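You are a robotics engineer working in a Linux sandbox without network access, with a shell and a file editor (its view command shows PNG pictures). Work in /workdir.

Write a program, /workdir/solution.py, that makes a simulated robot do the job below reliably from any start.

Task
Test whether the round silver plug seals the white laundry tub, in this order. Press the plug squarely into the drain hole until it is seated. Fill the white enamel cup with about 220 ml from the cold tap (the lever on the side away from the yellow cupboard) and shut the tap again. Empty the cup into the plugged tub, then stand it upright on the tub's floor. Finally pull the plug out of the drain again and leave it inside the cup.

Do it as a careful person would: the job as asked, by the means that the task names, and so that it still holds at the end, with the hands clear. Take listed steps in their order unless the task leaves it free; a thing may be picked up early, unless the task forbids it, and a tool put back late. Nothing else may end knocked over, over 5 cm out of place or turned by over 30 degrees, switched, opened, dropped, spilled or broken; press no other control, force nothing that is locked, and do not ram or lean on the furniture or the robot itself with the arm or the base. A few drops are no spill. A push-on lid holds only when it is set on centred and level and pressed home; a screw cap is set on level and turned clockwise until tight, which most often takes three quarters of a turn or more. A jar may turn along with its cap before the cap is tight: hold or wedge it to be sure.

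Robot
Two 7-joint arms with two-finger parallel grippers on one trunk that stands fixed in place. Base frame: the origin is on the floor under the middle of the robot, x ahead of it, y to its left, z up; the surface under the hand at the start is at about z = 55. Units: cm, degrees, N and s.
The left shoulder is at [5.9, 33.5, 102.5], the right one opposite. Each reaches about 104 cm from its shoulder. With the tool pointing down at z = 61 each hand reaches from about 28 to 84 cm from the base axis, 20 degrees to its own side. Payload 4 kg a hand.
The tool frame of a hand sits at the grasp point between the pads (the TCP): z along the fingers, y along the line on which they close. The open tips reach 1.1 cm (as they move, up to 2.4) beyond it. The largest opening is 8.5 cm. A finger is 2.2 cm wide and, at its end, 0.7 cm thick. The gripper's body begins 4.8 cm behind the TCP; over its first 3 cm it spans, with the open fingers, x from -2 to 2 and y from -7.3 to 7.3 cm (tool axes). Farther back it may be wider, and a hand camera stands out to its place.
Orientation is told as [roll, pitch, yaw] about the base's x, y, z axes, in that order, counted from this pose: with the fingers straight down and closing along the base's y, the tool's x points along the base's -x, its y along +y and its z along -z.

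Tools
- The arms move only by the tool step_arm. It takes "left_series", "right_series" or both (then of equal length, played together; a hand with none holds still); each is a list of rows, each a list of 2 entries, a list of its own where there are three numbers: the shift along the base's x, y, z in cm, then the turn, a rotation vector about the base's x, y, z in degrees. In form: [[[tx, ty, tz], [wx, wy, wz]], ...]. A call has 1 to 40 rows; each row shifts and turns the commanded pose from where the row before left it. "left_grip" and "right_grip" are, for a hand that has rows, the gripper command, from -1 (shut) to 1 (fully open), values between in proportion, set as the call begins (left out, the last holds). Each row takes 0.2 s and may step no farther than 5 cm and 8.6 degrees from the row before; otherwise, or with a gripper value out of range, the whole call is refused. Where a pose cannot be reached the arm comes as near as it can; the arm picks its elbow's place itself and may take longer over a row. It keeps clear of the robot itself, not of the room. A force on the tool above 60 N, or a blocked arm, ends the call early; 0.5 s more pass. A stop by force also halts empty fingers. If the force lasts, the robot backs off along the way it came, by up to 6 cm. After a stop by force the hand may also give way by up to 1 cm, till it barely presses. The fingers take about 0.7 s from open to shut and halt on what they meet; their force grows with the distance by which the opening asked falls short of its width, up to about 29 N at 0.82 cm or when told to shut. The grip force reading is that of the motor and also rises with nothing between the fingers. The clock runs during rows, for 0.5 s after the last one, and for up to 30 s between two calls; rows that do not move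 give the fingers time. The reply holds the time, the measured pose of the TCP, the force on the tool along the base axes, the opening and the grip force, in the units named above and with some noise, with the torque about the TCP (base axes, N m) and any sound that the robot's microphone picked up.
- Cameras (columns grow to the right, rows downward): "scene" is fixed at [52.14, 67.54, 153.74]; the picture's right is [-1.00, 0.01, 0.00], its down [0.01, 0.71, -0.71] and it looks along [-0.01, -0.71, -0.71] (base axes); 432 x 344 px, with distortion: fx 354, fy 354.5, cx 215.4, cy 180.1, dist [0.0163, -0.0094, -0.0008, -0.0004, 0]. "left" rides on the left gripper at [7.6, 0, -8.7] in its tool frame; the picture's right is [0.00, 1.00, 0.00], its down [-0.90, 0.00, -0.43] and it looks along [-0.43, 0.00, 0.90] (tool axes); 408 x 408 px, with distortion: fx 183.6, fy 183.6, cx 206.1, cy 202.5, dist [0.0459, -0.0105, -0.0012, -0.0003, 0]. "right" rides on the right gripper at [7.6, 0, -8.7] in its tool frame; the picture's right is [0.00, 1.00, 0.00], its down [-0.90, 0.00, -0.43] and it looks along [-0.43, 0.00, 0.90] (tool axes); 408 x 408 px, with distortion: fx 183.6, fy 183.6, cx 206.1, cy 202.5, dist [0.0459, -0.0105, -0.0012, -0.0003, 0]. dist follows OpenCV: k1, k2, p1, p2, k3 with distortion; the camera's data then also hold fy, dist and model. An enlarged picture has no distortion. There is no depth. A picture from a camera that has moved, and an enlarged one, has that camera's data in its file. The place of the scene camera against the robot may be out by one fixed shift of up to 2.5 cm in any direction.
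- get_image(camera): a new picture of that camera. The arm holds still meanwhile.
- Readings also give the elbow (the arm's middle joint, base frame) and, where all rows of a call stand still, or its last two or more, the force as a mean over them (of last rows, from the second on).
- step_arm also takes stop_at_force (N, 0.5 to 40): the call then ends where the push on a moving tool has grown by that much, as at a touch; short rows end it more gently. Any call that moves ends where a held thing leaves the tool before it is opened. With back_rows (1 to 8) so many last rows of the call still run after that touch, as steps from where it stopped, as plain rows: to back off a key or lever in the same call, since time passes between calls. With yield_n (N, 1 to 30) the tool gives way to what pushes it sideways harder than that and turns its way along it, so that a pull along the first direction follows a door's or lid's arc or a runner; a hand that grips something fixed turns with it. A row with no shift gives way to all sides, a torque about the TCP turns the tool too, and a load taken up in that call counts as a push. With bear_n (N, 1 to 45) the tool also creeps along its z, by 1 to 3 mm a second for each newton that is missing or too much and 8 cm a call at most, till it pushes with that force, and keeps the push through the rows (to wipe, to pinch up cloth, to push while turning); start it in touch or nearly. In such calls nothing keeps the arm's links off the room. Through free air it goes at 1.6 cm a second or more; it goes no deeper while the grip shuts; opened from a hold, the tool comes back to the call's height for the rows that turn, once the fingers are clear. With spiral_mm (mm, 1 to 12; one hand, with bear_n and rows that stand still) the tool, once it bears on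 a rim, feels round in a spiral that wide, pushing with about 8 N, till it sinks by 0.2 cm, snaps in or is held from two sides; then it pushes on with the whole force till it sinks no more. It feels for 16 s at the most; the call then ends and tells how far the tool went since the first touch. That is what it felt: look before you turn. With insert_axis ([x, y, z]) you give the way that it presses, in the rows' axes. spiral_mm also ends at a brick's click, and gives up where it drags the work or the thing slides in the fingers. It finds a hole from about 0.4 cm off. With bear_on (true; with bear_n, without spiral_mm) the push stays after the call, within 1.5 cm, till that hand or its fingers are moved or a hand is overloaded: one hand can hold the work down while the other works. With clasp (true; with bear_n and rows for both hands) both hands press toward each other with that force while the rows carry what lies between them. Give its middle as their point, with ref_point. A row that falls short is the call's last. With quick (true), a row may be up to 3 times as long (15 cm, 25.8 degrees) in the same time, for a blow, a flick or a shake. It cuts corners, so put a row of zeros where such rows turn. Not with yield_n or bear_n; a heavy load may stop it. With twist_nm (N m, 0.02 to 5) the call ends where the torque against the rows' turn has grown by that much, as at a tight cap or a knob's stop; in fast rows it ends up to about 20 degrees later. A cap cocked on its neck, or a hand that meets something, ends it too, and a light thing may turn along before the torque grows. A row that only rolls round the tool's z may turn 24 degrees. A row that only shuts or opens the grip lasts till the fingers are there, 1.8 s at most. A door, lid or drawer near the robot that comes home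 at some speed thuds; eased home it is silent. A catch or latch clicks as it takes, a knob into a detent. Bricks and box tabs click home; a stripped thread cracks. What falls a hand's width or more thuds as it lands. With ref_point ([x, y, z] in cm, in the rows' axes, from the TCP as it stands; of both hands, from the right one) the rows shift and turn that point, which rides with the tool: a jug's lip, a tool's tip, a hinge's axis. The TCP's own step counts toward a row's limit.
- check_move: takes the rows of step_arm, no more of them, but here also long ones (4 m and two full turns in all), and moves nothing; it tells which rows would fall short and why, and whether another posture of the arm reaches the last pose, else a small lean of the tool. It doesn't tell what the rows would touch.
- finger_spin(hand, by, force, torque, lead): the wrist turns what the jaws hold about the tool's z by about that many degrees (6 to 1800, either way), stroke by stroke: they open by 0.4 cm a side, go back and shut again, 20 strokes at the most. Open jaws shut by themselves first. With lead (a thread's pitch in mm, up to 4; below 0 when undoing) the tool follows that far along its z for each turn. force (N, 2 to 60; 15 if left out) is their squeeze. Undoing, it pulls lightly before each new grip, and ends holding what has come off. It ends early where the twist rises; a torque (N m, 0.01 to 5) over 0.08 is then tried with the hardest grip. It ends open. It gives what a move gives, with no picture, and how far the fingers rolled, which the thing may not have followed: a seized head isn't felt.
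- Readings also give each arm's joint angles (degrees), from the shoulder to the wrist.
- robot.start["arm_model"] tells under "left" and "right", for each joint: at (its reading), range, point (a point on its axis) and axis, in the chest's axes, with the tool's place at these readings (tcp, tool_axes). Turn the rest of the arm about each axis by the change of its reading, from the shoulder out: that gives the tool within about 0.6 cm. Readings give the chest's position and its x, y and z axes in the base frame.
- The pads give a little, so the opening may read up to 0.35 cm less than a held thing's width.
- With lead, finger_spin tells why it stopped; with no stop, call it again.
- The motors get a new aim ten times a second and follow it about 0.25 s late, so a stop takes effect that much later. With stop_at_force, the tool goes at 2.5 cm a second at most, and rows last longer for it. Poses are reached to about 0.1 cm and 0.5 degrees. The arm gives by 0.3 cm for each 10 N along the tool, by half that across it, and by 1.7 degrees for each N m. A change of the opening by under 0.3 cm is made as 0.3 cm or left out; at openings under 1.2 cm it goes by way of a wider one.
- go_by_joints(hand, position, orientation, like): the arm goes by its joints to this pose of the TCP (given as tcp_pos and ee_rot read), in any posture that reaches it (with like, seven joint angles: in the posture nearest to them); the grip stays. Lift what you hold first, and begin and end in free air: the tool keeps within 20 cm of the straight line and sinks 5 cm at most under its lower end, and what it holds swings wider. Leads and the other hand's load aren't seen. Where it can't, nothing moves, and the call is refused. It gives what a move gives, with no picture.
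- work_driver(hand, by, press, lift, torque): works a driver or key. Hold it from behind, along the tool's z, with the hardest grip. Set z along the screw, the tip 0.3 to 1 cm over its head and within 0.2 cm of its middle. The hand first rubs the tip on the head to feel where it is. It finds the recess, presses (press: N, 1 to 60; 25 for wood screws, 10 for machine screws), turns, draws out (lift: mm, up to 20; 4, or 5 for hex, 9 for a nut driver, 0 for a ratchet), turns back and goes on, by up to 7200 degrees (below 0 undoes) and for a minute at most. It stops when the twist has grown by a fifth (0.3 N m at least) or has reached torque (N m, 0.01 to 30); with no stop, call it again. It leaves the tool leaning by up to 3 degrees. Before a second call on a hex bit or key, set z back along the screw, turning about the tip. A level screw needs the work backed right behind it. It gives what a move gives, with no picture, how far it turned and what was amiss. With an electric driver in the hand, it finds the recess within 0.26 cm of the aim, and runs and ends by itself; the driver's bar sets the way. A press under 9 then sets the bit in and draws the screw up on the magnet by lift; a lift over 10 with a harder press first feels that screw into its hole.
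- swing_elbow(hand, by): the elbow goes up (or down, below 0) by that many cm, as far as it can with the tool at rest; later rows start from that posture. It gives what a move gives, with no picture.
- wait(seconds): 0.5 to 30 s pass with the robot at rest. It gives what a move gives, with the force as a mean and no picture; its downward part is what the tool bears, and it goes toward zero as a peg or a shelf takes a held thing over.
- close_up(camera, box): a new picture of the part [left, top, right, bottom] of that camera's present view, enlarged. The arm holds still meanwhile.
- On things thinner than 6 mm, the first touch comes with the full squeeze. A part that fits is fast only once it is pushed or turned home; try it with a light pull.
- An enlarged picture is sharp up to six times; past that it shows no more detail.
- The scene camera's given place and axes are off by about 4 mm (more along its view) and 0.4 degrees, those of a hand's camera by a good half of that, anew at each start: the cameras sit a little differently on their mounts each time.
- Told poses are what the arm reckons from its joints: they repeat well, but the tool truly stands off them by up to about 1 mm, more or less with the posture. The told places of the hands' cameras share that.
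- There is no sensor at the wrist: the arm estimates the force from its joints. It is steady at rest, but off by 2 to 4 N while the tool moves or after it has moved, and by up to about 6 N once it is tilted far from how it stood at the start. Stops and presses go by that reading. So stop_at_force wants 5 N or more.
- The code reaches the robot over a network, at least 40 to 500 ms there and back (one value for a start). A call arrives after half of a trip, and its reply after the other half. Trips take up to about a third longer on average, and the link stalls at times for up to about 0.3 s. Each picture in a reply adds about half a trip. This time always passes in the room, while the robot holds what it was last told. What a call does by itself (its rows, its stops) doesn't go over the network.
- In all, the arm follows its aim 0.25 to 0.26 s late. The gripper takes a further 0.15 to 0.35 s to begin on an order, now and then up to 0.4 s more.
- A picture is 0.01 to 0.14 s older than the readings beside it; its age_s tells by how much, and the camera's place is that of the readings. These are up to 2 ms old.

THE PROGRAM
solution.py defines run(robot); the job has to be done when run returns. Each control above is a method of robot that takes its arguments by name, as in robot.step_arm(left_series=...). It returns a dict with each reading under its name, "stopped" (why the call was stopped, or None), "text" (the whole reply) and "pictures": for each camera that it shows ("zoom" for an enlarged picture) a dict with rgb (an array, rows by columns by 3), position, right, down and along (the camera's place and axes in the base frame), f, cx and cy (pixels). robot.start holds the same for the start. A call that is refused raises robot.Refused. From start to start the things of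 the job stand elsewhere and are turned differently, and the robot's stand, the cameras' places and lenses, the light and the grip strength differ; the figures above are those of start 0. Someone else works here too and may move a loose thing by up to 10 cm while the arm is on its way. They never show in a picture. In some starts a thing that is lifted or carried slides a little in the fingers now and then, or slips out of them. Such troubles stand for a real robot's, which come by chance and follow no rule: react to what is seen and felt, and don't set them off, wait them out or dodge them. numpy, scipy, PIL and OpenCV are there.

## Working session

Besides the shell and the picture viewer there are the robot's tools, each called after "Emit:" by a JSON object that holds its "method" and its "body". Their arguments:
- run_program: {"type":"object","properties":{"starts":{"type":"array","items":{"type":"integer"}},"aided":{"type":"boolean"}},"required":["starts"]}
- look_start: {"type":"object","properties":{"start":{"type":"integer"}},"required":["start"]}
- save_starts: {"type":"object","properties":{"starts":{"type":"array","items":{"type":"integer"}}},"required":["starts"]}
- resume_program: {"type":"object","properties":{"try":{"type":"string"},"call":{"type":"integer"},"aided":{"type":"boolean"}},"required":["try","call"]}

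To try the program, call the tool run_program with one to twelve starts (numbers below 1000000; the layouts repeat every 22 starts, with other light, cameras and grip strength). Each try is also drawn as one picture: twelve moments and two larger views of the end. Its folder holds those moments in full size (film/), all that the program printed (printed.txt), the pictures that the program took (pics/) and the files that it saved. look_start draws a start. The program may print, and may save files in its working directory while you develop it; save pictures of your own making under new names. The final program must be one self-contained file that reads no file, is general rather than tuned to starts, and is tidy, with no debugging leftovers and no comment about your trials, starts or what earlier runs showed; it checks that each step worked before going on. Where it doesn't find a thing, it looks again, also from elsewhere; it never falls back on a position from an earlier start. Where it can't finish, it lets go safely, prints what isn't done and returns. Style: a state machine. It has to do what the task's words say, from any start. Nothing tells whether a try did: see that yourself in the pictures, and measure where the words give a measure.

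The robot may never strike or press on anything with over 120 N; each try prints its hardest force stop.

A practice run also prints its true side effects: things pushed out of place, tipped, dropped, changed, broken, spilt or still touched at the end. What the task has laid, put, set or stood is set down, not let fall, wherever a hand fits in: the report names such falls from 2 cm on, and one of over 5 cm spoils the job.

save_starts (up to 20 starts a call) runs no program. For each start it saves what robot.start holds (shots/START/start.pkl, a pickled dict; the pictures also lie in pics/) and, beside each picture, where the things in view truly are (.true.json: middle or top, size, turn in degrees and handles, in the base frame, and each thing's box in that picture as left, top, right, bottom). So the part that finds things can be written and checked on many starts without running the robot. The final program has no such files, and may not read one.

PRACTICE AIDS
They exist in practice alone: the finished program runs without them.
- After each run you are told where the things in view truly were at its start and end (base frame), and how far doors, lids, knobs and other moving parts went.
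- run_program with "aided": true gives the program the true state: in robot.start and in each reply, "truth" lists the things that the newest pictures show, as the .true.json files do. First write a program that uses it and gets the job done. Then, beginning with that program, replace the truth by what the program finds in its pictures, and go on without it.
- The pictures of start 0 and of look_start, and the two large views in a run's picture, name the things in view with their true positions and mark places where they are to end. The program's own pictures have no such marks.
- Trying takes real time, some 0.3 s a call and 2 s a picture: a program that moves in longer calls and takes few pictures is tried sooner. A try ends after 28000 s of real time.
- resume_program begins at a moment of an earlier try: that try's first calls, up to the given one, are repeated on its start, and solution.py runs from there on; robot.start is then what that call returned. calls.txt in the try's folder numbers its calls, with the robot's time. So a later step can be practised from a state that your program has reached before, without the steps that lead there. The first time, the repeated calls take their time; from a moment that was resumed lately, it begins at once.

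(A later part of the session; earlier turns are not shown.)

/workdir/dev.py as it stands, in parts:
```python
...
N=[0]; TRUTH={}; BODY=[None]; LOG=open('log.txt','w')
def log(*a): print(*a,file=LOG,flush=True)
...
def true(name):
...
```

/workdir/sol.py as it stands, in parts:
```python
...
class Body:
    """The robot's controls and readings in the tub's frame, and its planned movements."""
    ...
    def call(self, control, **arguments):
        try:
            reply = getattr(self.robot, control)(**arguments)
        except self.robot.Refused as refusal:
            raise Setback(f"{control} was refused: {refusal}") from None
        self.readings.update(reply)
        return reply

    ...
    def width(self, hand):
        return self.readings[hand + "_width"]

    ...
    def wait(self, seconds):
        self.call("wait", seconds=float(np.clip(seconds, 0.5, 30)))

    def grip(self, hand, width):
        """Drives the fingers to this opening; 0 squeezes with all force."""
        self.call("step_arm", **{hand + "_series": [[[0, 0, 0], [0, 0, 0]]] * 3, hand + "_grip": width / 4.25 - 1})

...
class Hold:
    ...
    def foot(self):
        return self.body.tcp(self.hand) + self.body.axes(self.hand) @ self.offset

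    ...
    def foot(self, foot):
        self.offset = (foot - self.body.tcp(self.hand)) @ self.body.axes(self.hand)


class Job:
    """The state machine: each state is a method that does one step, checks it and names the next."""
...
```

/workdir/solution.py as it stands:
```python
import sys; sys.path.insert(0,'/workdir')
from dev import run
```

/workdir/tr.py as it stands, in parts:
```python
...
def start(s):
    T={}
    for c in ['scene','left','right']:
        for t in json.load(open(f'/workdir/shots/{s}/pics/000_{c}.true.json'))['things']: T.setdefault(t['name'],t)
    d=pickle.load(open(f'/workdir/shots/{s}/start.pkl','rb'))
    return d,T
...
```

```bash
cd /workdir; python3 rep.py 029 | cut -c1-250; sb(){ grep -B$2 -A$3 SETBACK runs/029_start$1/log.txt | cut -c1-170; echo ======; }; sb 114 9 14; sb 119 22 8; sb 123 7 8
```

```text
029_start112 off ['0.36'] press ['30/5', '32/4', '34/2'] cupw [('p', 0.76, 0.8), ('e', 0.92, 1.04)] moves 1 2 q {'drainOK': 0.57, 'cupOK': 0.41, 'plugOK': 0.3, 'openno': 0.28}
029_start113 off ['0.41'] press ['34/4', '35/2'] cupw [('p', 0.76, 0.76), ('e', 0.95, 1.08)] moves 1 1 q {'drainOK': 0.72, 'cupOK': 0.49, 'plugOK': 0.41, 'openno': 0.3}
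029_start114 off ['9.42', '0.28'] press ['32/3', '33/1', '35/1'] cupw [('p', 0.77, 0.8), ('e', 0.88, 0.99)] moves 2 1 q {'drainOK': 0.69, 'cupOK': 0.56, 'plugOK': 0.48, 'openno': 0.32}
029_start115 off ['0.22', '0.22'] press ['34/5'] cupw [('p', 0.75, 0.8), ('e', 0.93, 1.05)] moves 2 1 q {'drainOK': 0.53, 'cupOK': 0.51, 'plugOK': 0.25, 'openno': 0.31}
029_start116 off ['0.23'] press ['34/1'] cupw [('p', 0.71, 0.82), ('e', 0.88, 0.99)] moves 1 1 q {'drainOK': 0.65, 'cupOK': 0.46, 'plugOK': 0.42, 'openno': 0.24}
029_start117 off ['0.14', '0.14'] press ['32/1', '34/1'] cupw [('p', 0.76, 0.8), ('e', 0.88, 1.0)] moves 2 1 q {'drainOK': 0.64, 'cupOK': 0.58, 'plugOK': 0.37, 'openno': 0.33}
029_start118 off ['0.22'] press ['34/3', '35/1', '38/1'] cupw [('p', 0.77, 0.88), ('e', 0.92, 1.03)] moves 1 1 q {'drainOK': 0.74, 'cupOK': 0.49, 'plugOK': 0.38, 'openno': 0.27}
029_start119 off ['6.65', '0.23'] press ['31/3', '32/1', '35/2', '31/3', '34/2', '37/3'] cupw [('p', 0.75, 0.85), ('e', 0.82, 1.05)] moves 2 1 q {'drainOK': 0.65, 'cupOK': 0.47, 'plugOK': 0.3, 'openno': 0.29, 'openOK': 0.62}
029_start120 off ['0.10'] press ['34/2', '36/2', '39/3'] cupw [('p', 0.79, 0.89), ('e', 0.89, 0.99)] moves 1 1 q {'drainOK': 0.61, 'cupOK': 0.49, 'plugOK': 0.37, 'openno': 0.22}
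029_start121 off ['0.29'] press ['32/5', '32/1', '36/2'] cupw [('p', 0.8, 0.92), ('e', 0.92, 1.04)] moves 1 1 q {'drainOK': 0.69, 'cupOK': 0.52, 'plugOK': 0.34, 'openno': 0.29}
029_start122 off ['0.30'] press ['31/3', '34/4', '37/4'] cupw [('p', 0.7, 0.74), ('e', 0.94, 1.01)] moves 1 1 q {'drainOK': 0.62, 'cupOK': 0.5, 'plugOK': 0.38, 'openno': 0.3}
029_start123 off ['0.22'] press ['34/8'] cupw [('p', 0.82, 0.82), ('e', 0.82, 0.97)] moves 1 3 q {'drainOK': 0.53, 'cupOK': 0.53, 'plugOK': 0.36, 'openno': 0.32, 'cupno': 0.08}
STATE place_plug t91 #37 ('plug', array([-0.15, -0.03, 55.  ]), 0) ('cup', array([  2.32, -10.8 ,  55.  ]), 0)
STATE press_plug t91 #37 ('plug', array([-0.15, -0.03, 55.  ]), 0) ('cup', array([  2.32, -10.8 ,  55.  ]), 0)
   #42 t104 r [-53.48   7.51 112.61] F [ 0.4 -0.4 -0.4] w 0.0   
  engage press_plug right #46 cpu 0.9 key [ -0.13  -0.18  60.09 -85.33   0.     0.  ] q [ 23.  67.  -2.  59.   2.  54. 114.]
  spot plug #47 [-0.26 -0.23 55.  ] q 0.72 OK err [-0.12 -0.19  0.  ] tilt 0 
  spot open #47 [ 0.11  0.19 55.  ] q 0.32 no err [-0.1  -0.13  0.  ] tilt 0 
  spot drain #47 [ 0.07  0.1  55.  ] q 0.82 OK err [-0.13 -0.22  0.  ] tilt 0 
   #48 t118 r [-0.25 -0.31 61.27] F [1.1 0.2 0.2] w 0.0 {'stop_at_force': 10}  
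   #49 t121 r [-0.2  -0.3  59.05] F [ 0.8 -0.3 -0.9] w 0.0 {'stop_at_force': 6}  
SETBACK press_plug the knob of the plug was not felt at its height #49
STATE recover t121 #49 ('plug', array([-9.2 , -0.22, 55.  ]), 0) ('cup', array([  2.32, -10.8 ,  55.  ]), 0)
   #50 t125 r [-0.21 -0.28 68.07] F [ 1.6 -1.1  0.6] w 0.0 {'stop_at_force': 15}  
STATE place_plug t125 #50 ('plug', array([-9.2 , -0.22, 55.  ]), 0) ('cup', array([  2.32, -10.8 ,  55.  ]), 0)
   #51 t128 r [-0.23 -0.29 68.03] F [ 1.6 -1.1  0.5] w 1.47   
  engage take_view right #53 cpu 0.4 key [ -2.43   2.07  95.47 -91.8    5.04 -18.76] q [ 26.  45.  -4.  56.   8.  78. 121.]
  SEEK plug #54 [-9.28 -0.54 55.  ] q 0.68 OK err [-0.08 -0.32  0.  ] tilt 0 
  spot plug #55 [-9.22 -0.55 55.  ] q 0.72 OK err [-0.02 -0.33  0.  ] tilt 0 
   #56 t139 r [-2.43  2.08 95.46] F [-1.1 -1.1 -0.2] w 3.81   
  engage move_plug right #58 cpu 3.1 key [ -9.33  -0.69  58.79  51.82   6.26 180.  ] q [ 16.  58.   1.  84. -11.  38.  90.]
  spot plug #59 [-9.41 -0.26 55.  ] q 0.69 OK err [-0.21 -0.04  0.  ] tilt 0 
   #60 t150 r [-9.54 -0.32 58.79] F [ 1.1 -0.8  0.3] w 3.81 {'stop_at_force': 10}  
   #61 t152 r [-9.51 -0.3  58.82] F [ 1.8 -0.7  0.2] w 2.0   
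   #62 t154 r [-9.56 -0.37 59.6 ] F [ 0.6 -0.3 -1. ] w 2.0   
   #63 t156 r [-9.46 -0.47 61.64] F [ 0.2  0.4 -1.3] w 2.0   
======
  spot plug #43 [ 0.1  -0.01 55.  ] q 0.50 OK err [ 0.23 -0.13  0.  ] tilt 0 
  spot open #43 [ 0.78  0.52 55.  ] q 0.22 no err [0.92 0.55 0.  ] tilt 0 
STATE place_plug t87 #43 ('plug', array([-0.14,  0.12, 55.  ]), 0) ('cup', array([ 8.05, -4.27, 55.  ]), 0)
STATE press_plug t87 #43 ('plug', array([-0.14,  0.12, 55.  ]), 0) ('cup', array([ 8.05, -4.27, 55.  ]), 0)
   #48 t98 r [-53.73   7.5  112.66] F [-1.4 -1.  -0.5] w 0.0   
  engage press_plug right #52 cpu 0.9 key [  0.1   -0.01  60.09 -20.17   0.   180.  ] q [25. 67.  2. 57. -2. 56.  1.]
  spot plug #53 [-0.02  0.34 55.  ] q 0.60 OK err [0.12 0.22 0.  ] tilt 0 
  spot open #53 [ 0.24 -1.17 55.  ] q 0.20 no err [ 0.37 -1.15  0.  ] tilt 0 
  spot drain #53 [-0.05  0.22 55.  ] q 0.67 OK err [0.08 0.24 0.  ] tilt 0 
   #54 t111 r [ 0.01  0.41 61.29] F [ 0.2 -0.1  0.7] w 0.0 {'stop_at_force': 10}  
   #55 t113 r [ 0.02  0.33 60.14] F [-0.1 -0.8 -0.4] w 0.0 {'stop_at_force': 6} stopped in row 7 (right hand): the force on the tool changed by as much as was asked; the 
   #56 t114 r [ 0.04  0.32 60.12] F [-4.9  1.3 10.1] w 0.0   
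   #57 t116 r [ 0.03  0.34 60.13] F [-2.4 -0.1 16. ] w 0.0   
   #58 t117 r [ 0.02  0.34 60.13] F [-4.2  1.  24.1] w 0.0   
   #59 t118 r [ 0.01  0.34 60.13] F [-3.   0.7 30.8] w 0.0   
   #60 t119 r [-0.01  0.36 60.13] F [-0.9 -0.2 32.2] w 0.0   
   #61 t120 r [-0.01  0.36 60.14] F [-1.1 -1.1 35.3] w 0.0   
   #62 t123 r [ 0.03  0.34 60.13] F [-0.1  1.4 -0.1] w 0.0   
   #63 t124 r [-0.    0.39 62.17] F [ 0.8 -0.4 -1. ] w 0.0   
   #64 t126 r [-0.    0.01 70.08] F [ 0.1 -0.4 -0.8] w 0.0   
  spot plug #65 [ 0.2   0.69 55.  ] q 0.30 OK err [-3.28 -4.87  0.  ] tilt 0 
  spot open #65 [ 0.06  0.21 55.  ] q 0.62 OK err [0.19 0.23 0.  ] tilt 0 
SETBACK press_plug the plug is not seated #65
STATE recover t126 #65 ('plug', array([ 3.48,  5.56, 55.  ]), 0) ('cup', array([ 8.05, -4.27, 55.  ]), 0)
STATE place_plug t126 #65 ('plug', array([ 3.48,  5.56, 55.  ]), 0) ('cup', array([ 8.05, -4.27, 55.  ]), 0)
   #66 t128 r [ 0.06 -0.   70.07] F [ 0.4 -1.5  0.2] w 1.5   
  engage take_view right #69 cpu 0.4 key [ -5.56  -0.62  94.16  35.01   5.66 -34.07] q [ 29.  42.  20.  66. -20.  72. -74.]
  SEEK plug #70 [ 3.91  5.76 55.  ] q 0.37 OK err [0.44 0.21 0.  ] tilt 0 
  spot plug #71 [ 3.79  5.65 55.  ] q 0.66 OK err [0.31 0.09 0.  ] tilt 0 
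   #72 t140 r [-5.58 -0.55 94.16] F [-0.9 -0.2 -0.7] w 3.81   
  engage move_plug right #74 cpu 3.0 key [  3.67   5.88  58.78 -64.68   9.39 180.  ] q [ 42.  65.  15.  65.  -8.  45. -50.]
======
  spot plug #69 [ 0.1  -0.25 55.  ] q 0.68 OK err [0.04 0.14 0.  ] tilt 0 
  spot open #69 [-0.08  0.04 55.  ] q 0.26 no err [-0.04  0.24  0.  ] tilt 0 
  spot drain #69 [-0.03 -0.07 55.  ] q 0.85 OK err [0.01 0.12 0.  ] tilt 0 
STATE place_cup t145 #69 ('plug', array([ 0.06, -0.39, 55.  ]), 0) ('cup', array([-14.64,  -4.79,  55.  ]), 0)
   #70 t150 l [ 0.06 -0.26 70.12] F [-0.2  0.4 -1.9] w 3.0   
  engage move_cup left #72 cpu 3.1 key [-13.39  -6.7   66.71 246.28  17.71 180.  ] q [ 56.  63.  44.  85. -69.  62. 127.]
  spot cup #73 [-7.43 -9.59 55.  ] q 0.08 no err [ 7.21 -4.8   0.  ] tilt 0 
SETBACK place_cup the cup is not where it was #73
STATE recover t161 #73 ('plug', array([ 0.06, -0.39, 55.  ]), 0) ('cup', array([-14.64,  -4.79,  55.  ]), 0)
STATE place_cup t161 #73 ('plug', array([ 0.06, -0.39, 55.  ]), 0) ('cup', array([-14.64,  -4.79,  55.  ]), 0)
   #74 t163 l [-12.92  -5.61  72.  ] F [-1.8  1.1  0.8] w 1.48   
  engage take_view left #76 cpu 0.4 key [ -6.57  -1.64  94.56  42.4    7.05 -46.46] q [ 64.  52.  61.  64. -38.  82.  78.]
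  SEEK cup #77 [-14.51  -5.24  55.  ] q 0.73 OK err [ 0.13 -0.45  0.  ] tilt 0 
  spot cup #78 [-14.57  -5.22  55.  ] q 0.95 OK err [ 0.07 -0.42  0.  ] tilt 0 
  handle 270 margin 0.73 err 0
   #79 t172 l [-6.58 -1.65 94.58] F [-0.4  0.9 -2.1] w 3.0   
--
   #177 t424 l [-39.41  36.95 112.33] F [-1.1  0.7 -0.8] w 3.78   
  engage stow_plug left #182 cpu 2.0 key [ -0.08  -0.47  59.1   26.08   1.92 180.  ] q [ 26.  67. -15.  60.  19.  54. -69.]
  spot plug #183 [ 0.22 -0.34 55.  ] q 0.54 OK err [0.16 0.06 0.  ] tilt 0 
  spot open #183 [-0.14  0.34 55.  ] q 0.23 no err [-0.1   0.53  0.  ] tilt 0 
   #184 t441 l [ 0.2  -0.36 59.14] F [-1.7  1.1 -1. ] w 3.78 {'stop_at_force': 10}  
   #185 t443 l [ 0.2  -0.36 59.17] F [-1.3  1.2 -0.2] w 2.03   
   #186 t445 l [ 0.16 -0.36 67.19] F [-1.2 -0.2 -2.1] w 0.0  stopped in row 8 (left hand): the held thing left the tool; the commanded pose is now the  
SETBACK stow_plug the left hand did not get through: stopped in row 8 (left hand): the held thing left the tool; the commanded pose is now the measured one #186
STATE recover t445 #186 ('plug', array([-0.04, -0.49, 55.  ]), 0) ('cup', array([ 0.76, 12.42, 55.  ]), 0)
   #187 t447 l [ 0.17 -0.37 67.15] F [-1.  -0.2 -3. ] w 3.78   
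   #188 t451 l [ 0.18 -0.38 76.23] F [-1.1  1.4 -2. ] w 3.78 {'stop_at_force': 15}  
STATE stow_plug t451 #188 ('plug', array([-0.04, -0.49, 55.  ]), 0) ('cup', array([ 0.76, 12.42, 55.  ]), 0)
   #189 t453 l [ 0.18 -0.37 76.18] F [-1.   1.3 -2.1] w 1.48   
  engage take_view left #190 cpu 0.4 key [ -5.12   3.01  94.18 -76.24   6.53  51.91] q [ 21.  39. -14.  70.   4.  66. -85.]
  SEEK plug #191 [-0.1  -0.25 55.  ] q 0.35 OK err [-0.06  0.24  0.  ] tilt 0 
  spot plug #192 [-0.05 -0.33 55.  ] q 0.66 OK err [-0.01  0.16  0.  ] tilt 0 
======
```

```bash
cd /workdir && grep -l "held thing left" runs/0[12]*/log.txt; grep -h -B4 -A3 "^SETBACK.*held thing left" runs/019*/log.txt runs/02[0-2]*/log.txt | cut -c1-150; for f in runs/022*/log.txt runs/029*/log.txt; do awk -v f=$f '/^STATE/{s=$2} /held plug/{print substr(f,6,12), s, $0}' $f | sed 's/held plug #[0-9]* \[[^]]*\]//' ; done | sort -k2,2 | cut -c1-120
```

```text
runs/020_start0/log.txt
runs/020_start9/log.txt
runs/021_start6/log.txt
runs/022_start21/log.txt
runs/029_start123/log.txt
   #106 t279 l [ 7.07  3.87 62.8 ] F [-0.2 -0.7  1.1] w 1.04   
  held cup #107 [ 8.81  0.74 54.88] slid [-0.1   0.11 -0.12] tilt 0 (was 0) q 0.55 err [ 0.06  0.21 -0.12] true tilt 0
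   #108 t281 l [ 7.29  4.02 67.11] F [-1.2 -0.3 -3.9] w 0.91   
   #109 t284 l [ 6.23  0.94 73.86] F [-0.3  0.4 -1. ] w 0.0  stopped in row 9 (left hand): the held thing left the tool; the commanded pose is now the
SETBACK empty_cup the left hand did not get through: stopped in row 9 (left hand): the held thing left the tool; the commanded pose is now the measure
STATE recover t284 #109
   #110 t285 l [ 6.22  0.95 73.85] F [-0.2  0.4 -1.1] w 3.0   
   #111 t290 l [ 6.27  0.96 82.86] F [-2.2  0.1 -1.8] w 3.0 {'stop_at_force': 15}  
--
  spot plug #148 [-0.44 -0.09 55.  ] q 0.55 OK err [0.28 0.06 0.  ] tilt 0 
   #149 t400 r [-0.51 -0.18 59.08] F [-1.2  0.6  1.2] w 3.76 {'stop_at_force': 10}  
   #150 t402 r [-0.51 -0.17 59.12] F [-1.1  0.7  1.8] w 2.07   
   #151 t404 r [-0.52 -0.22 68.67] F [-1.2  0.4 -0.4] w 0.0  stopped in row 9 (right hand): the held thing left the tool; the commanded pose is now th
SETBACK stow_plug the right hand did not get through: stopped in row 9 (right hand): the held thing left the tool; the commanded pose is now the measu
STATE recover t404 #151
   #152 t406 r [-0.51 -0.21 68.69] F [-1.   0.2 -0.6] w 3.8   
   #153 t410 r [-0.54 -0.21 77.66] F [-0.9 -0.6 -0.5] w 3.8 {'stop_at_force': 15}  
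--
   #23 t43 l [23.64 13.36 89.64] F [0.6 0.7 2. ] w 2.0   
   #24 t44 l [23.64 13.31 90.61] F [0.5 1.3 0.7] w 2.0   
   #25 t46 l [20.82 14.58 92.52] F [0.1 1.  0.5] w 2.0   
   #26 t48 l [12.71 13.34 92.61] F [0.3 1.  1.7] w 0.0  stopped in row 6 (left hand): the held thing left the tool; the commanded pose is now the  ['h
SETBACK place_plug the left hand did not get through: stopped in row 6 (left hand): the held thing left the tool; the commanded pose is now the measur
STATE recover t48 #26
   #27 t50 l [12.69 13.33 92.66] F [0.1 1.3 1.7] w 3.81   
   #28 t54 l [ 12.67  13.39 101.63] F [0.5 1.5 1.8] w 3.81 {'stop_at_force': 15}  
--
   #36 t90 l [26.68 15.6  89.6 ] F [0.3 1.5 0.4] w 3.79 {'stop_at_force': 10}  
   #37 t92 l [26.7  15.63 89.64] F [-0.6  1.4  0.9] w 2.04   
   #38 t94 l [26.78 15.71 90.36] F [-0.1  1.5  0.2] w 2.04   
   #39 t96 l [24.48 19.1  91.97] F [-0.2  0.9  1.1] w 0.0  stopped in row 8 (left hand): the held thing left the tool; the commanded pose is now the  
SETBACK place_plug the left hand did not get through: stopped in row 8 (left hand): the held thing left the tool; the commanded pose is now the measur
STATE recover t96 #39 ('plug', array([25.52, 17.73, 86.  ]), 0) ('cup', array([-16.13,   3.76,  55.  ]), 0)
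   #40 t98 l [24.48 19.1  91.98] F [-0.1  0.7  0.7] w 3.79   
   #41 t102 l [ 24.44  19.15 100.96] F [0.3 0.7 1.2] w 3.79 {'stop_at_force': 15}  
--
  spot open #159 [ 0.18  0.55 55.  ] q 0.22 no err [-0.05  0.57  0.  ] tilt 0 
   #160 t386 l [-0.1  -0.06 59.1 ] F [ 0.1 -0.5  3. ] w 3.84 {'stop_at_force': 10}  
   #161 t388 l [-0.1  -0.05 59.13] F [-0.  -0.3  3.2] w 2.01   
   #162 t390 l [-0.01  0.16 64.19] F [ 0.   0.  -0.3] w 0.0  stopped in row 6 (left hand): the held thing left the tool; the commanded pose is now the
SETBACK stow_plug the left hand did not get through: stopped in row 6 (left hand): the held thing left the tool; the commanded pose is now the measure
STATE recover t390 #162 ('plug', array([ 0.13,  0.08, 55.  ]), 0) ('cup', array([ 7.21, 15.9 , 55.  ]), 0)
   #163 t392 l [-0.01  0.16 64.19] F [-0.1 -0.1 -0.2] w 3.88   
   #164 t396 l [-0.02  0.19 73.21] F [-0.1  0.9  1.5] w 3.88 {'stop_at_force': 15}  
022_start19/ place_plug    slid [-0.02  0.01  0.04] err [-0.03 -0.16  0.1 ] true tilt 0
022_start20/ place_plug    slid [0.03 0.11 0.  ] err [0.13 0.16 0.01] true tilt 0
022_start20/ place_plug    slid [0.1  0.1  0.11] err [ 0.25 -0.22  0.1 ] true tilt 0
022_start21/ place_plug    slid [-0.03  0.09 -0.1 ] err [ 0.03  0.08 -0.12] true tilt 0
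022_start22/ place_plug    slid [-0.03 -0.34 -0.22] err [ 0.47 -0.51 -0.15] true tilt 0
022_start24/ place_plug    slid [0. 0. 0.] err [ 0.2   0.05 -0.03] true tilt 0
022_start26/ place_plug    slid [ 0.01  0.07 -0.07] err [ 0.12  0.12 -0.07] true tilt 0
022_start27/ place_plug    slid [-0.    0.06 -0.04] err [ 0.54 -0.05 -0.08] true tilt 0
022_start29/ place_plug    slid [ 0.24  0.18 -0.02] err [ 0.17  0.35 -0.01] true tilt 0
022_start3/l place_plug    slid [ 0.08 -0.15  0.11] err [ 0.12 -0.12  0.1 ] true tilt 0
022_start3/l place_plug    slid [ 0.15 -0.06  0.19] err [ 0.13 -0.17  0.18] true tilt 0
022_start30/ place_plug    slid [ 0.08 -0.16 -0.4 ] err [-0.08  0.05 -0.43] true tilt 0
022_start31/ place_plug    slid [0.17 0.14 0.  ] err [0.06 0.17 0.04] true tilt 1
022_start32/ place_plug    slid [ 0.13  0.03 -0.11] err [ 0.23  0.03 -0.03] true tilt 0
029_start112 place_plug    slid [ 0.02 -0.12  0.14] err [-0.16 -0.2   0.11] true tilt 0
029_start113 place_plug    slid [-0.08 -0.04  0.  ] err [0.11 0.24 0.07] true tilt 0
029_start114 place_plug    slid [-0.07 -0.01 -0.16] err [-0.01 -0.08 -0.21] true tilt 0
029_start114 place_plug    slid [-0.13  0.08 -0.14] err [-0.17 -0.13 -0.05] true tilt 0
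029_start115 place_plug    slid [0. 0. 0.] err [-0.12 -0.25  0.04] true tilt 0
029_start116 place_plug    slid [0.11 0.02 0.08] err [ 0.19 -0.17  0.1 ] true tilt 0
029_start117 place_plug    slid [0.09 0.13 0.09] err [ 0.19 -0.03  0.19] true tilt 1
029_start118 place_plug    slid [-0.03  0.38  0.  ] err [ 0.16  0.33 -0.01] true tilt 1
029_start119 place_plug    slid [ 0.18  0.05 -0.65] err [ 0.18  0.17 -0.03] true tilt 2
029_start119 place_plug    slid [-0.07  0.04  0.  ] err [ 0.27 -0.06  0.01] true tilt 0
029_start120 place_plug    slid [-0.02 -0.02 -0.02] err [-0.05  0.1  -0.08] true tilt 0
029_start121 place_plug    slid [ 0.23  0.12 -0.03] err [ 0.33 -0.15  0.05] true tilt 0
029_start122 place_plug    slid [ 0.17  0.06 -0.1 ] err [-0.02  0.07 -0.08] true tilt 0
029_start123 place_plug    slid [0.01 0.13 0.11] err [-0.12  0.12  0.14] true tilt 0
022_start27/ press_plug    slid [ 0.06  0.11 -0.23] err [ 0.04  0.41 -0.17] true tilt 1
022_start29/ press_plug    slid [0. 0. 0.] err [ 0.08 -0.05  0.05] true tilt 0
022_start31/ press_plug    slid [-0.1  -0.04 -0.38] err [-0.11 -0.05 -0.43] true tilt 0
029_start115 press_plug    slid [-0.08  0.11  0.14] err [-0.08 -0.17  0.17] true tilt 0
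029_start117 press_plug    slid [ 0.04  0.19 -0.03] err [-0.09  0.17 -0.02] true tilt 0
022_start19/ stow_plug    slid [ 0.12 -0.04 -0.24] err [ 0.07 -0.13 -0.21] true tilt 0
022_start20/ stow_plug    slid [0.14 0.13 0.21] err [-0.18  0.21  0.22] true tilt 0
022_start21/ stow_plug    slid [ 0.04  0.02 -0.1 ] err [-0.04  0.01 -0.05] true tilt 0
022_start21/ stow_plug    slid [-0.03  0.03 -0.14] err [-0.11 -0.11 -0.07] true tilt 0
022_start22/ stow_plug    slid [-0.13 -0.07 -0.13] err [-0.15 -0.09 -0.04] true tilt 1
022_start24/ stow_plug    slid [-0.13 -0.01  0.12] err [-0.03  0.17  0.16] true tilt 0
022_start26/ stow_plug    slid [0.17 0.31 0.  ] err [ 0.01  0.34 -0.01] true tilt 0
022_start27/ stow_plug    slid [ 0.    0.03 -0.13] err [-0.14  0.18 -0.09] true tilt 0
022_start29/ stow_plug    slid [ 0.14 -0.08 -0.01] err [-0.02 -0.1   0.01] true tilt 0
022_start3/l stow_plug    slid [0.07 0.07 0.02] err [0.24 0.1  0.07] true tilt 1
022_start30/ stow_plug    slid [0.13 0.17 0.  ] err [0.05 0.25 0.01] true tilt 0
022_start31/ stow_plug    slid [-0.14  0.07 -0.42] err [-0.17  0.05 -0.36] true tilt 0
022_start32/ stow_plug    slid [-0.11  0.12 -0.14] err [-0.03 -0.01 -0.12] true tilt 0
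029_start112 stow_plug    slid [0.4  0.23 0.05] err [ 0.37 -0.    0.07] true tilt 0
029_start113 stow_plug    slid [-0.06 -0.15  0.  ] err [-0.28 -0.14  0.  ] true tilt 0
029_start114 stow_plug    slid [-0.01  0.16 -0.1 ] err [-0.26  0.01  0.05] true tilt 1
029_start115 stow_plug    slid [0.1  0.14 0.15] err [0.17 0.28 0.22] true tilt 0
029_start116 stow_plug    slid [-0.03  0.   -0.08] err [-0.04  0.07 -0.05] true tilt 0
029_start117 stow_plug    slid [-0.04  0.15 -0.13] err [-0.16  0.08 -0.08] true tilt 0
029_start118 stow_plug    slid [-0.07 -0.05  0.16] err [-0.06 -0.03  0.14] true tilt 0
029_start119 stow_plug    slid [-0.03  0.14 -0.05] err [-0.02  0.1  -0.01] true tilt 0
029_start120 stow_plug    slid [ 0.01 -0.14  0.22] err [-0.06  0.    0.28] true tilt 0
029_start121 stow_plug    slid [-0.09  0.13  0.16] err [-0.03  0.04  0.2 ] true tilt 0
029_start122 stow_plug    slid [-0.01  0.16 -0.23] err [-0.1   0.11 -0.16] true tilt 0
029_start123 stow_plug    slid [-0.04  0.05  0.05] err [0.05 0.01 0.05] true tilt 1grep: runs/019*/log.txt: No such file or directory
```

```bash
cd /workdir && cat > drop.py <<'E'
import sys; sys.path.insert(0,'/workdir')
import dev, sol, numpy as np
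from dev import log,true,TRUTH
from sol import *
S=dict(job=None,done=set(),hold=None)
_init=Job.__init__
def init(self,robot):
    _init(self,robot); S['job']=self; S['rng']=np.random.default_rng(int(abs(robot.start['left_tcp_pos'][0])*100+robot.start['left_tcp_pos'][2]*1000))
Job.__init__=init
_step=Body.step
def step(self,hand,shifts,turns,**o):
    job=S['job']; h=job.hold
    if not h or o: return _step(self,hand,shifts,turns,**o)
    f=sys._getframe(); names=[]
    while f: names.append(f.f_code.co_name); f=f.f_back
    kind=next((n for n in names if n in('move_plug','move_cup','empty_cup','stow_plug')),None)
    if 'carry' not in names or kind is None or kind in S['done']: return _step(self,hand,shifts,turns,**o)
    if S['hold'] is not h: S.update(hold=h,left=S['rng'].uniform(4,20))
    d=np.cumsum(np.linalg.norm(shifts,axis=1))
    if d[-1]<S['left']: S['left']-=d[-1]; return _step(self,hand,shifts,turns,**o)
    k=int(np.searchsorted(d,S['left']))+1; S['done'].add(kind)
    k=max(k-2,1)
    _step(self,hand,shifts[:k],turns[:k]); z=h.foot.copy()
    rest=np.vstack([shifts[k:k+3],np.zeros((2,3))]); rt=np.vstack([turns[k:k+3],np.zeros((2,3))])
    _step(self,hand,rest,rt,**{hand+'_grip':(self.width(hand)+0.9)/4.25-1})
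    self.wait(2); self.grip(hand,0)
    for c in('scene',hand): self.call('get_image',camera=c)
    log('DROP',kind,'from',z,'now',true(h.thing.name),'n',dev.N[0],'w',self.width(hand))
    return 'the held thing left the tool' if self.width(hand)<0.3 else _step(self,hand,shifts[k+3:],turns[k+3:]) if len(shifts)>k+3 else None
Body.step=step
E
printf "import sys; sys.path.insert(0,'/workdir')\nfrom drop import run\n" > solution.py; python3 -c "import solution"; rm -f log.txt
```

```text
(no output)
```

Emit:
{"method": "run_program", "body": {"starts": [124,125,126,127,128,129,130,131,132,133,134,135], "aided": true}}

```text
start 124: the program ran to its end; ended at 540 s after 234 calls; force stops 0; side effects: none; picture: runs/030_start124/film.png
truly, at the start (base frame, cm): plug middle [69.5, 30.5, 87.3], turned -50.0 degrees; laundry tub plug hole top [64.6, -6.2, 55.0], turned -45.0 degrees; mixing cup middle [57.7, -13.3, 59.0], turned -47.0 degrees; laundry tub middle [66.8, -3.9, 43.0], turned -45.0 degrees; laundry tub inside top [62.4, -8.3, 55.0], turned -45.0 degrees; tap spout middle [78.3, 7.6, 113.0], turned to 0.0 degrees (shut 0.0, open 60.0)
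truly, at the end (base frame, cm): plug middle [50.2, 3.7, 56.7], turned -104.0 degrees; laundry tub plug hole top [64.6, -6.2, 55.0], turned -45.0 degrees; mixing cup middle [51.1, 5.1, 59.0], turned 50.0 degrees; laundry tub middle [66.8, -3.9, 43.0], turned -45.0 degrees; laundry tub inside top [62.4, -8.3, 55.0], turned -45.0 degrees
truly, parts that move: tap spout turns from 0 (shut) to 60 (open) degrees: 0 at the start, 0 to 0 on the way, 0 at the end; cold tap turns from 0 (shut) to 85 (open) degrees: -0 at the start, -0 to 7.8 on the way, 0 at the end; hot tap turns from 0 (shut) to 85 (open) degrees: 0 at the start, 0 to 0 on the way, 0 at the end
Setback in place_plug: the fingers missed the plug.
Setback in place_plug: the left hand did not get through: the held thing left the tool.
The cup holds about 221 ml.
Setback in empty_cup: the right hand did not get through: the held thing left the tool.
Setback in stow_plug: the right hand did not get through: the held thing left the tool.
Done: the plug lies in the cup, which stands upright in the tub.

start 125: the program ran to its end; ended at 285 s after 202 calls; force stops 0; side effects: none; picture: runs/030_start125/film.png
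truly, at the start (base frame, cm): plug middle [72.5, 23.4, 87.3], turned -53.0 degrees; laundry tub plug hole top [64.6, -6.2, 55.0], turned -45.0 degrees; mixing cup middle [70.6, -26.9, 59.0], turned -62.0 degrees; laundry tub middle [66.8, -3.9, 43.0], turned -45.0 degrees; laundry tub inside top [62.4, -8.3, 55.0], turned -45.0 degrees
truly, at the end (base frame, cm): plug middle [71.6, 1.6, 56.7], turned 86.0 degrees; laundry tub plug hole top [64.6, -6.2, 55.0], turned -45.0 degrees; mixing cup middle [70.6, -26.9, 59.0], turned -62.0 degrees; laundry tub middle [66.8, -3.9, 43.0], turned -45.0 degrees; laundry tub inside top [62.4, -8.3, 55.0], turned -45.0 degrees
truly, parts that move: hot tap turns from 0 (shut) to 85 (open) degrees: 0 at the start, 0 to 0 on the way, 0 at the end; tap spout turns from 0 (shut) to 60 (open) degrees: 0 at the start, 0 to 0 on the way, 0 at the end; cold tap turns from 0 (shut) to 85 (open) degrees: -0 at the start, -0 to -0 on the way, -0 at the end
Setback in place_plug: the left hand did not get through: the held thing left the tool.
Setback in place_plug: no upright plug is to be seen.
Setback in place_plug: no upright plug is to be seen.
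Setback in place_plug: no upright plug is to be seen.
Setback in place_plug: no upright plug is to be seen.
Setback in place_plug: no upright plug is to be seen.
Setback in place_plug: no upright plug is to be seen.
Not done: plug the drain; fill the cup; empty the cup into the plugged tub and stand it up; leave the plug in the cup; draw the hands back.

start 126: the program ran to its end; ended at 658 s after 261 calls; force stops 0; side effects: none; picture: runs/030_start126/film.png
truly, at the start (base frame, cm): plug middle [77.0, 14.4, 87.3], turned -135.0 degrees; laundry tub plug hole top [64.6, -6.2, 55.0], turned -45.0 degrees; mixing cup middle [69.4, -26.7, 59.0], turned 82.0 degrees; laundry tub middle [66.8, -3.9, 43.0], turned -45.0 degrees; laundry tub inside top [62.4, -8.3, 55.0], turned -45.0 degrees
truly, at the end (base frame, cm): plug middle [53.9, -11.8, 56.7], turned -177.0 degrees; laundry tub plug hole top [64.6, -6.2, 55.0], turned -45.0 degrees; mixing cup middle [52.5, -12.5, 59.0], turned -152.0 degrees; laundry tub middle [66.8, -3.9, 43.0], turned -45.0 degrees; laundry tub inside top [62.4, -8.3, 55.0], turned -45.0 degrees
truly, parts that move: tap spout turns from 0 (shut) to 60 (open) degrees: 0 at the start, 0 to 0 on the way, 0 at the end; cold tap turns from 0 (shut) to 85 (open) degrees: -0 at the start, -0 to 7.1 on the way, 0 at the end; hot tap turns from 0 (shut) to 85 (open) degrees: 0 at the start, 0 to 0 on the way, 0 at the end
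Setback in place_plug: the fingers missed the plug.
Setback in place_plug: the left hand did not get through: the held thing left the tool.
Setback in place_cup: the right hand did not get through: the held thing left the tool.
The cup holds about 223 ml.
Setback in empty_cup: the right hand did not get through: the held thing left the tool.
Setback in stow_plug: the right hand did not get through: the held thing left the tool.
Done: the plug lies in the cup, which stands upright in the tub.

start 127: the program ran to its end; ended at 578 s after 255 calls; force stops 0; side effects: none; picture: runs/030_start127/film.png
truly, at the start (base frame, cm): plug middle [72.1, 20.4, 87.3], turned 103.0 degrees; laundry tub plug hole top [64.6, -6.2, 55.0], turned -45.0 degrees; mixing cup middle [81.1, -9.3, 59.0], turned 56.0 degrees; laundry tub middle [66.8, -3.9, 43.0], turned -45.0 degrees; laundry tub inside top [62.4, -8.3, 55.0], turned -45.0 degrees
truly, at the end (base frame, cm): plug middle [52.1, 1.2, 56.7], turned 116.0 degrees; laundry tub plug hole top [64.6, -6.2, 55.0], turned -45.0 degrees; mixing cup middle [51.3, 2.2, 59.0], turned 131.0 degrees; laundry tub middle [66.8, -3.9, 43.0], turned -45.0 degrees; laundry tub inside top [62.4, -8.3, 55.0], turned -45.0 degrees
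truly, parts that move: tap spout turns from 0 (shut) to 60 (open) degrees: 0 at the start, 0 to 0 on the way, 0 at the end; cold tap turns from 0 (shut) to 85 (open) degrees: -0 at the start, -0 to 8 on the way, 0 at the end; hot tap turns from 0 (shut) to 85 (open) degrees: 0 at the start, 0 to 0 on the way, 0 at the end
Setback in place_plug: the left hand did not get through: the held thing left the tool.
Setback in place_cup: the right hand did not get through: the held thing left the tool.
The cup holds about 223 ml.
Setback in empty_cup: the right hand did not get through: the held thing left the tool.
Setback in stow_plug: the right hand did not get through: the held thing left the tool.
Done: the plug lies in the cup, which stands upright in the tub.

start 128: the program ran to its end; ended at 688 s after 369 calls; force stops 0; side effects: mix cup tipped; picture: runs/030_start128/film.png
truly, at the start (base frame, cm): plug middle [85.7, 11.9, 87.3], turned -111.0 degrees; laundry tub plug hole top [61.3, 0.0, 55.0], turned -90.0 degrees; mixing cup middle [45.4, 4.7, 59.0], turned -121.0 degrees; laundry tub middle [64.4, 0.0, 43.0], turned -90.0 degrees; laundry tub inside top [58.3, 0.0, 55.0], turned -90.0 degrees; tap spout middle [80.7, 0.0, 113.0], turned to 0.0 degrees (shut 0.0, open 60.0)
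truly, at the end (base frame, cm): plug middle [61.1, 0.4, 56.3], turned -124.0 degrees; laundry tub plug hole top [61.3, 0.0, 55.0], turned -90.0 degrees; mixing cup middle [70.6, 19.6, 58.5], turned 13.0 degrees; laundry tub middle [64.4, 0.0, 43.0], turned -90.0 degrees; laundry tub inside top [58.3, 0.0, 55.0], turned -90.0 degrees
truly, parts that move: tap spout turns from 0 (shut) to 60 (open) degrees: 0 at the start, 0 to 0 on the way, -0 at the end; cold tap turns from 0 (shut) to 85 (open) degrees: -0 at the start, -0 to 8.7 on the way, 0 at the end; hot tap turns from 0 (shut) to 85 (open) degrees: 0 at the start, 0 to 0 on the way, 0 at the end
Setback in place_plug: the left hand did not get through: the held thing left the tool.
Setback in place_cup: the left hand did not get through: the held thing left the tool.
The cup holds about 223 ml.
Setback in empty_cup: the left hand did not get through: the held thing left the tool.
Setback in check_plug: no upright cup is to be seen.
Setback in check_plug: no upright cup is to be seen.
Setback in check_plug: no upright cup is to be seen.
Setback in check_plug: no upright cup is to be seen.
Setback in check_plug: no upright cup is to be seen.
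Setback in check_plug: no upright cup is to be seen.
Setback in check_plug: no upright cup is to be seen.
Not done: empty the cup into the plugged tub and stand it up; leave the plug in the cup; draw the hands back.

start 129: the program ran to its end; ended at 637 s after 244 calls; force stops 0; side effects: none; picture: runs/030_start129/film.png
truly, at the start (base frame, cm): plug middle [72.7, 23.1, 87.3], turned -40.0 degrees; laundry tub plug hole top [64.6, -6.2, 55.0], turned -45.0 degrees; mixing cup middle [65.2, -22.6, 59.0], turned -22.0 degrees; laundry tub middle [66.8, -3.9, 43.0], turned -45.0 degrees; laundry tub inside top [62.4, -8.3, 55.0], turned -45.0 degrees
truly, at the end (base frame, cm): plug middle [51.0, -0.6, 56.7], turned -59.0 degrees; laundry tub plug hole top [64.6, -6.2, 55.0], turned -45.0 degrees; mixing cup middle [52.2, 0.1, 59.0], turned 27.0 degrees; laundry tub middle [66.8, -3.9, 43.0], turned -45.0 degrees; laundry tub inside top [62.4, -8.3, 55.0], turned -45.0 degrees
truly, parts that move: tap spout turns from 0 (shut) to 60 (open) degrees: 0 at the start, 0 to 0 on the way, 0 at the end; hot tap turns from 0 (shut) to 85 (open) degrees: 0 at the start, 0 to 0 on the way, 0 at the end; cold tap turns from 0 (shut) to 85 (open) degrees: -0 at the start, -0 to 7.5 on the way, 0 at the end
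Setback in place_plug: the left hand did not get through: the held thing left the tool.
Setback in place_cup: the right hand did not get through: the held thing left the tool.
The cup holds about 221 ml.
Setback in empty_cup: the right hand did not get through: the held thing left the tool.
Setback in stow_plug: the right hand did not get through: the held thing left the tool.
Done: the plug lies in the cup, which stands upright in the tub.

start 130: the program ran to its end; ended at 278 s after 182 calls; force stops 0; side effects: sink drain plug was dropped, not set down; picture: runs/030_start130/film.png
truly, at the start (base frame, cm): plug middle [84.9, 2.3, 87.3], turned -66.0 degrees; laundry tub plug hole top [56.3, -5.0, 55.0], turned -90.0 degrees; mixing cup middle [52.4, -16.3, 59.0], turned 146.0 degrees; laundry tub middle [59.4, -5.0, 43.0], turned -90.0 degrees; laundry tub inside top [53.3, -5.0, 55.0], turned -90.0 degrees; tap spout middle [75.7, -5.0, 113.0], turned to 0.0 degrees (shut 0.0, open 60.0)
truly, at the end (base frame, cm): plug middle [65.0, 5.0, 56.7], turned -132.0 degrees; laundry tub plug hole top [56.3, -5.0, 55.0], turned -90.0 degrees; mixing cup middle [52.4, -16.3, 59.0], turned 146.0 degrees; laundry tub middle [59.4, -5.0, 43.0], turned -90.0 degrees; laundry tub inside top [53.3, -5.0, 55.0], turned -90.0 degrees
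truly, parts that move: tap spout turns from 0 (shut) to 60 (open) degrees: 0 at the start, 0 to 0 on the way, 0 at the end; hot tap turns from 0 (shut) to 85 (open) degrees: 0 at the start, 0 to 0 on the way, 0 at the end; cold tap turns from 0 (shut) to 85 (open) degrees: -0 at the start, -0 to -0 on the way, -0 at the end
Setback in place_plug: the plug is not where it was.
Setback in place_plug: the left hand did not get through: the held thing left the tool.
Setback in place_plug: no upright plug is to be seen.
Setback in place_plug: no upright plug is to be seen.
Setback in place_plug: no upright plug is to be seen.
Setback in place_plug: no upright plug is to be seen.
Setback in place_plug: no upright plug is to be seen.
Not done: plug the drain; fill the cup; empty the cup into the plugged tub and stand it up; leave the plug in the cup; draw the hands back.

start 131: the program ran to its end; ended at 295 s after 182 calls; force stops 0; side effects: sink drain plug was dropped, not set down; picture: runs/030_start131/film.png
truly, at the start (base frame, cm): plug middle [37.6, 65.5, 87.3], turned -99.0 degrees; laundry tub plug hole top [55.0, 41.3, 55.0], turned 0.0 degrees; mixing cup middle [46.9, 38.6, 59.0], turned -76.0 degrees; laundry tub middle [55.0, 44.4, 43.0], turned 0.0 degrees; laundry tub inside top [55.0, 38.3, 55.0], turned 0.0 degrees; tap spout middle [55.0, 60.7, 113.0], turned to 0.0 degrees (shut 0.0, open 60.0); hot tap middle [48.7, 68.5, 93.1], turned to 0.0 degrees (shut 0.0, open 85.0); cold tap middle [61.4, 68.5, 93.1], turned to -0.0 degrees (shut 0.0, open 85.0)
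truly, at the end (base frame, cm): plug middle [45.8, 54.6, 56.7], turned -169.0 degrees; laundry tub plug hole top [55.0, 41.3, 55.0], turned 0.0 degrees; mixing cup middle [45.1, 32.4, 59.0], turned -77.0 degrees; laundry tub middle [55.0, 44.4, 43.0], turned 0.0 degrees; laundry tub inside top [55.0, 38.3, 55.0], turned 0.0 degrees; tap spout middle [55.0, 60.7, 113.0], turned to 0.0 degrees (shut 0.0, open 60.0)
truly, parts that move: tap spout turns from 0 (shut) to 60 (open) degrees: 0 at the start, 0 to 0 on the way, 0 at the end; hot tap turns from 0 (shut) to 85 (open) degrees: 0 at the start, 0 to 0 on the way, 0 at the end; cold tap turns from 0 (shut) to 85 (open) degrees: -0 at the start, -0 to -0 on the way, -0 at the end
Setback in place_plug: the fingers missed the cup.
Setback in place_plug: the left hand did not get through: the held thing left the tool.
Setback in place_plug: no upright plug is to be seen.
Setback in place_plug: no upright plug is to be seen.
Setback in place_plug: no upright plug is to be seen.
Setback in place_plug: no upright plug is to be seen.
Setback in place_plug: no upright plug is to be seen.
Not done: plug the drain; fill the cup; empty the cup into the plugged tub and stand it up; leave the plug in the cup; draw the hands back.

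start 132: the program ran to its end; ended at 912 s after 422 calls; force stops 0; side effects: none; picture: runs/030_start132/film.png
truly, at the start (base frame, cm): plug middle [77.6, 10.1, 87.3], turned -138.0 degrees; laundry tub plug hole top [51.3, 0.0, 55.0], turned -90.0 degrees; mixing cup middle [58.4, -10.9, 59.0], turned -158.0 degrees; laundry tub middle [54.4, 0.0, 43.0], turned -90.0 degrees; laundry tub inside top [48.3, 0.0, 55.0], turned -90.0 degrees; tap spout middle [70.7, 0.0, 113.0], turned to 0.0 degrees (shut 0.0, open 60.0); hot tap middle [78.5, 6.4, 93.1], turned to 0.0 degrees (shut 0.0, open 85.0)
truly, at the end (base frame, cm): plug middle [48.0, -0.9, 56.7], turned -34.0 degrees; laundry tub plug hole top [51.3, 0.0, 55.0], turned -90.0 degrees; mixing cup middle [59.1, -12.3, 59.0], turned -62.0 degrees; laundry tub middle [54.4, 0.0, 43.0], turned -90.0 degrees; laundry tub inside top [48.3, 0.0, 55.0], turned -90.0 degrees
truly, parts that move: tap spout turns from 0 (shut) to 60 (open) degrees: 0 at the start, 0 to 0 on the way, 0 at the end; hot tap turns from 0 (shut) to 85 (open) degrees: 0 at the start, 0 to 0 on the way, 0 at the end; cold tap turns from 0 (shut) to 85 (open) degrees: -0 at the start, -0 to 7 on the way, 0.1 at the end
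Setback in place_plug: the left hand did not get through: stopped in row 9 (left hand): the held thing left the tool; the commanded pose is now the measured one.
Setback in place_plug: the left hand did not get through: the held thing left the tool.
The cup holds about 223 ml.
Setback in empty_cup: the right hand did not get through: the held thing left the tool.
Setback in stow_plug: the right hand did not get through: the held thing left the tool.
Setback in stow_plug: no upright plug is to be seen.
Setback in stow_plug: no upright plug is to be seen.
Setback in stow_plug: no upright plug is to be seen.
Setback in stow_plug: no upright plug is to be seen.
Setback in stow_plug: no upright plug is to be seen.
Setback in stow_plug: no upright plug is to be seen.
Not done: leave the plug in the cup; draw the hands back.

start 133: the program ran to its end; ended at 697 s after 324 calls; force stops 0; side effects: none; picture: runs/030_start133/film.png
truly, at the start (base frame, cm): plug middle [69.1, 25.5, 87.3], turned -122.0 degrees; laundry tub plug hole top [64.6, -6.2, 55.0], turned -45.0 degrees; mixing cup middle [76.8, -11.7, 59.0], turned 117.0 degrees; laundry tub middle [66.8, -3.9, 43.0], turned -45.0 degrees; laundry tub inside top [62.4, -8.3, 55.0], turned -45.0 degrees
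truly, at the end (base frame, cm): plug middle [49.7, -2.8, 56.7], turned -171.0 degrees; laundry tub plug hole top [64.6, -6.2, 55.0], turned -45.0 degrees; mixing cup middle [49.0, -1.5, 59.0], turned 112.0 degrees; laundry tub middle [66.8, -3.9, 43.0], turned -45.0 degrees; laundry tub inside top [62.4, -8.3, 55.0], turned -45.0 degrees
truly, parts that move: tap spout turns from 0 (shut) to 60 (open) degrees: 0 at the start, 0 to 0 on the way, -0 at the end; hot tap turns from 0 (shut) to 85 (open) degrees: 0 at the start, 0 to 0 on the way, 0 at the end; cold tap turns from 0 (shut) to 85 (open) degrees: -0 at the start, -0 to 9 on the way, 0.5 at the end
Setback in place_plug: the left hand did not get through: the held thing left the tool.
Setback in place_cup: the right hand did not get through: the held thing left the tool.
The cup holds about 223 ml.
Setback in check_plug: the plug has not stayed in the drain.
The cup holds about 221 ml.
Setback in empty_cup: the right hand did not get through: the held thing left the tool.
Setback in stow_plug: the right hand did not get through: the held thing left the tool.
Done: the plug lies in the cup, which stands upright in the tub.

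start 134: the program ran to its end; ended at 369 s after 201 calls; force stops 0; side effects: sink drain plug was dropped, not set down; picture: runs/030_start134/film.png
truly, at the start (base frame, cm): plug middle [70.1, 35.1, 87.3], turned -165.0 degrees; laundry tub plug hole top [64.6, 0.9, 55.0], turned -45.0 degrees; mixing cup middle [63.5, 9.5, 59.0], turned 30.0 degrees; laundry tub middle [66.8, 3.1, 43.0], turned -45.0 degrees; laundry tub inside top [62.4, -1.2, 55.0], turned -45.0 degrees
truly, at the end (base frame, cm): plug middle [64.4, 18.0, 56.7], turned -167.0 degrees; laundry tub plug hole top [64.6, 0.9, 55.0], turned -45.0 degrees; mixing cup middle [58.2, 10.9, 59.0], turned 58.0 degrees; laundry tub middle [66.8, 3.1, 43.0], turned -45.0 degrees; laundry tub inside top [62.4, -1.2, 55.0], turned -45.0 degrees
truly, parts that move: tap spout turns from 0 (shut) to 60 (open) degrees: 0 at the start, 0 to 0 on the way, 0 at the end; cold tap turns from 0 (shut) to 85 (open) degrees: -0 at the start, -0 to -0 on the way, -0 at the end; hot tap turns from 0 (shut) to 85 (open) degrees: 0 at the start, 0 to 0 on the way, 0 at the end
Setback in place_plug: the left hand did not get through: the held thing left the tool.
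Setback in place_plug: the left hand did not get through: the held thing left the tool.
Setback in place_plug: no upright plug is to be seen.
Setback in place_plug: no upright plug is to be seen.
Setback in place_plug: no upright plug is to be seen.
Setback in place_plug: no upright plug is to be seen.
Setback in place_plug: no upright plug is to be seen.
Not done: plug the drain; fill the cup; empty the cup into the plugged tub and stand it up; leave the plug in the cup; draw the hands back.

start 135: the program ran to its end; ended at 662 s after 364 calls; force stops 0; side effects: mix cup tipped; mix cup was dropped, not set down; picture: runs/030_start135/film.png
truly, at the start (base frame, cm): plug middle [80.2, 12.9, 87.3], turned -152.0 degrees; laundry tub plug hole top [56.3, -5.0, 55.0], turned -90.0 degrees; mixing cup middle [68.0, -5.6, 59.0], turned -77.0 degrees; laundry tub middle [59.4, -5.0, 43.0], turned -90.0 degrees; laundry tub inside top [53.3, -5.0, 55.0], turned -90.0 degrees; tap spout middle [75.7, -5.0, 113.0], turned to 0.0 degrees (shut 0.0, open 60.0)
truly, at the end (base frame, cm): plug middle [56.0, -4.9, 56.3], turned -146.0 degrees; laundry tub plug hole top [56.3, -5.0, 55.0], turned -90.0 degrees; mixing cup middle [46.2, -6.0, 58.5], turned 103.0 degrees; laundry tub middle [59.4, -5.0, 43.0], turned -90.0 degrees; laundry tub inside top [53.3, -5.0, 55.0], turned -90.0 degrees
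truly, parts that move: tap spout turns from 0 (shut) to 60 (open) degrees: 0 at the start, 0 to 0 on the way, 0 at the end; cold tap turns from 0 (shut) to 85 (open) degrees: -0 at the start, -0 to 7.8 on the way, 0.1 at the end; hot tap turns from 0 (shut) to 85 (open) degrees: 0 at the start, 0 to 0 on the way, 0 at the end
Setback in place_plug: the left hand did not get through: the held thing left the tool.
Setback in place_cup: the left hand did not get through: the held thing left the tool.
The cup holds about 223 ml.
Setback in empty_cup: the left hand did not get through: the held thing left the tool.
Setback in empty_cup: the left hand did not get through: stopped in row 31 (left hand): the held thing left the tool; the commanded pose is now the measured one.
Setback in check_plug: no upright cup is to be seen.
Setback in check_plug: no upright cup is to be seen.
Setback in check_plug: no upright cup is to be seen.
Setback in check_plug: no upright cup is to be seen.
Setback in check_plug: no upright cup is to be seen.
Setback in check_plug: no upright cup is to be seen.
Setback in check_plug: no upright cup is to be seen.
Not done: empty the cup into the plugged tub and stand it up; leave the plug in the cup; draw the hands back.
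```

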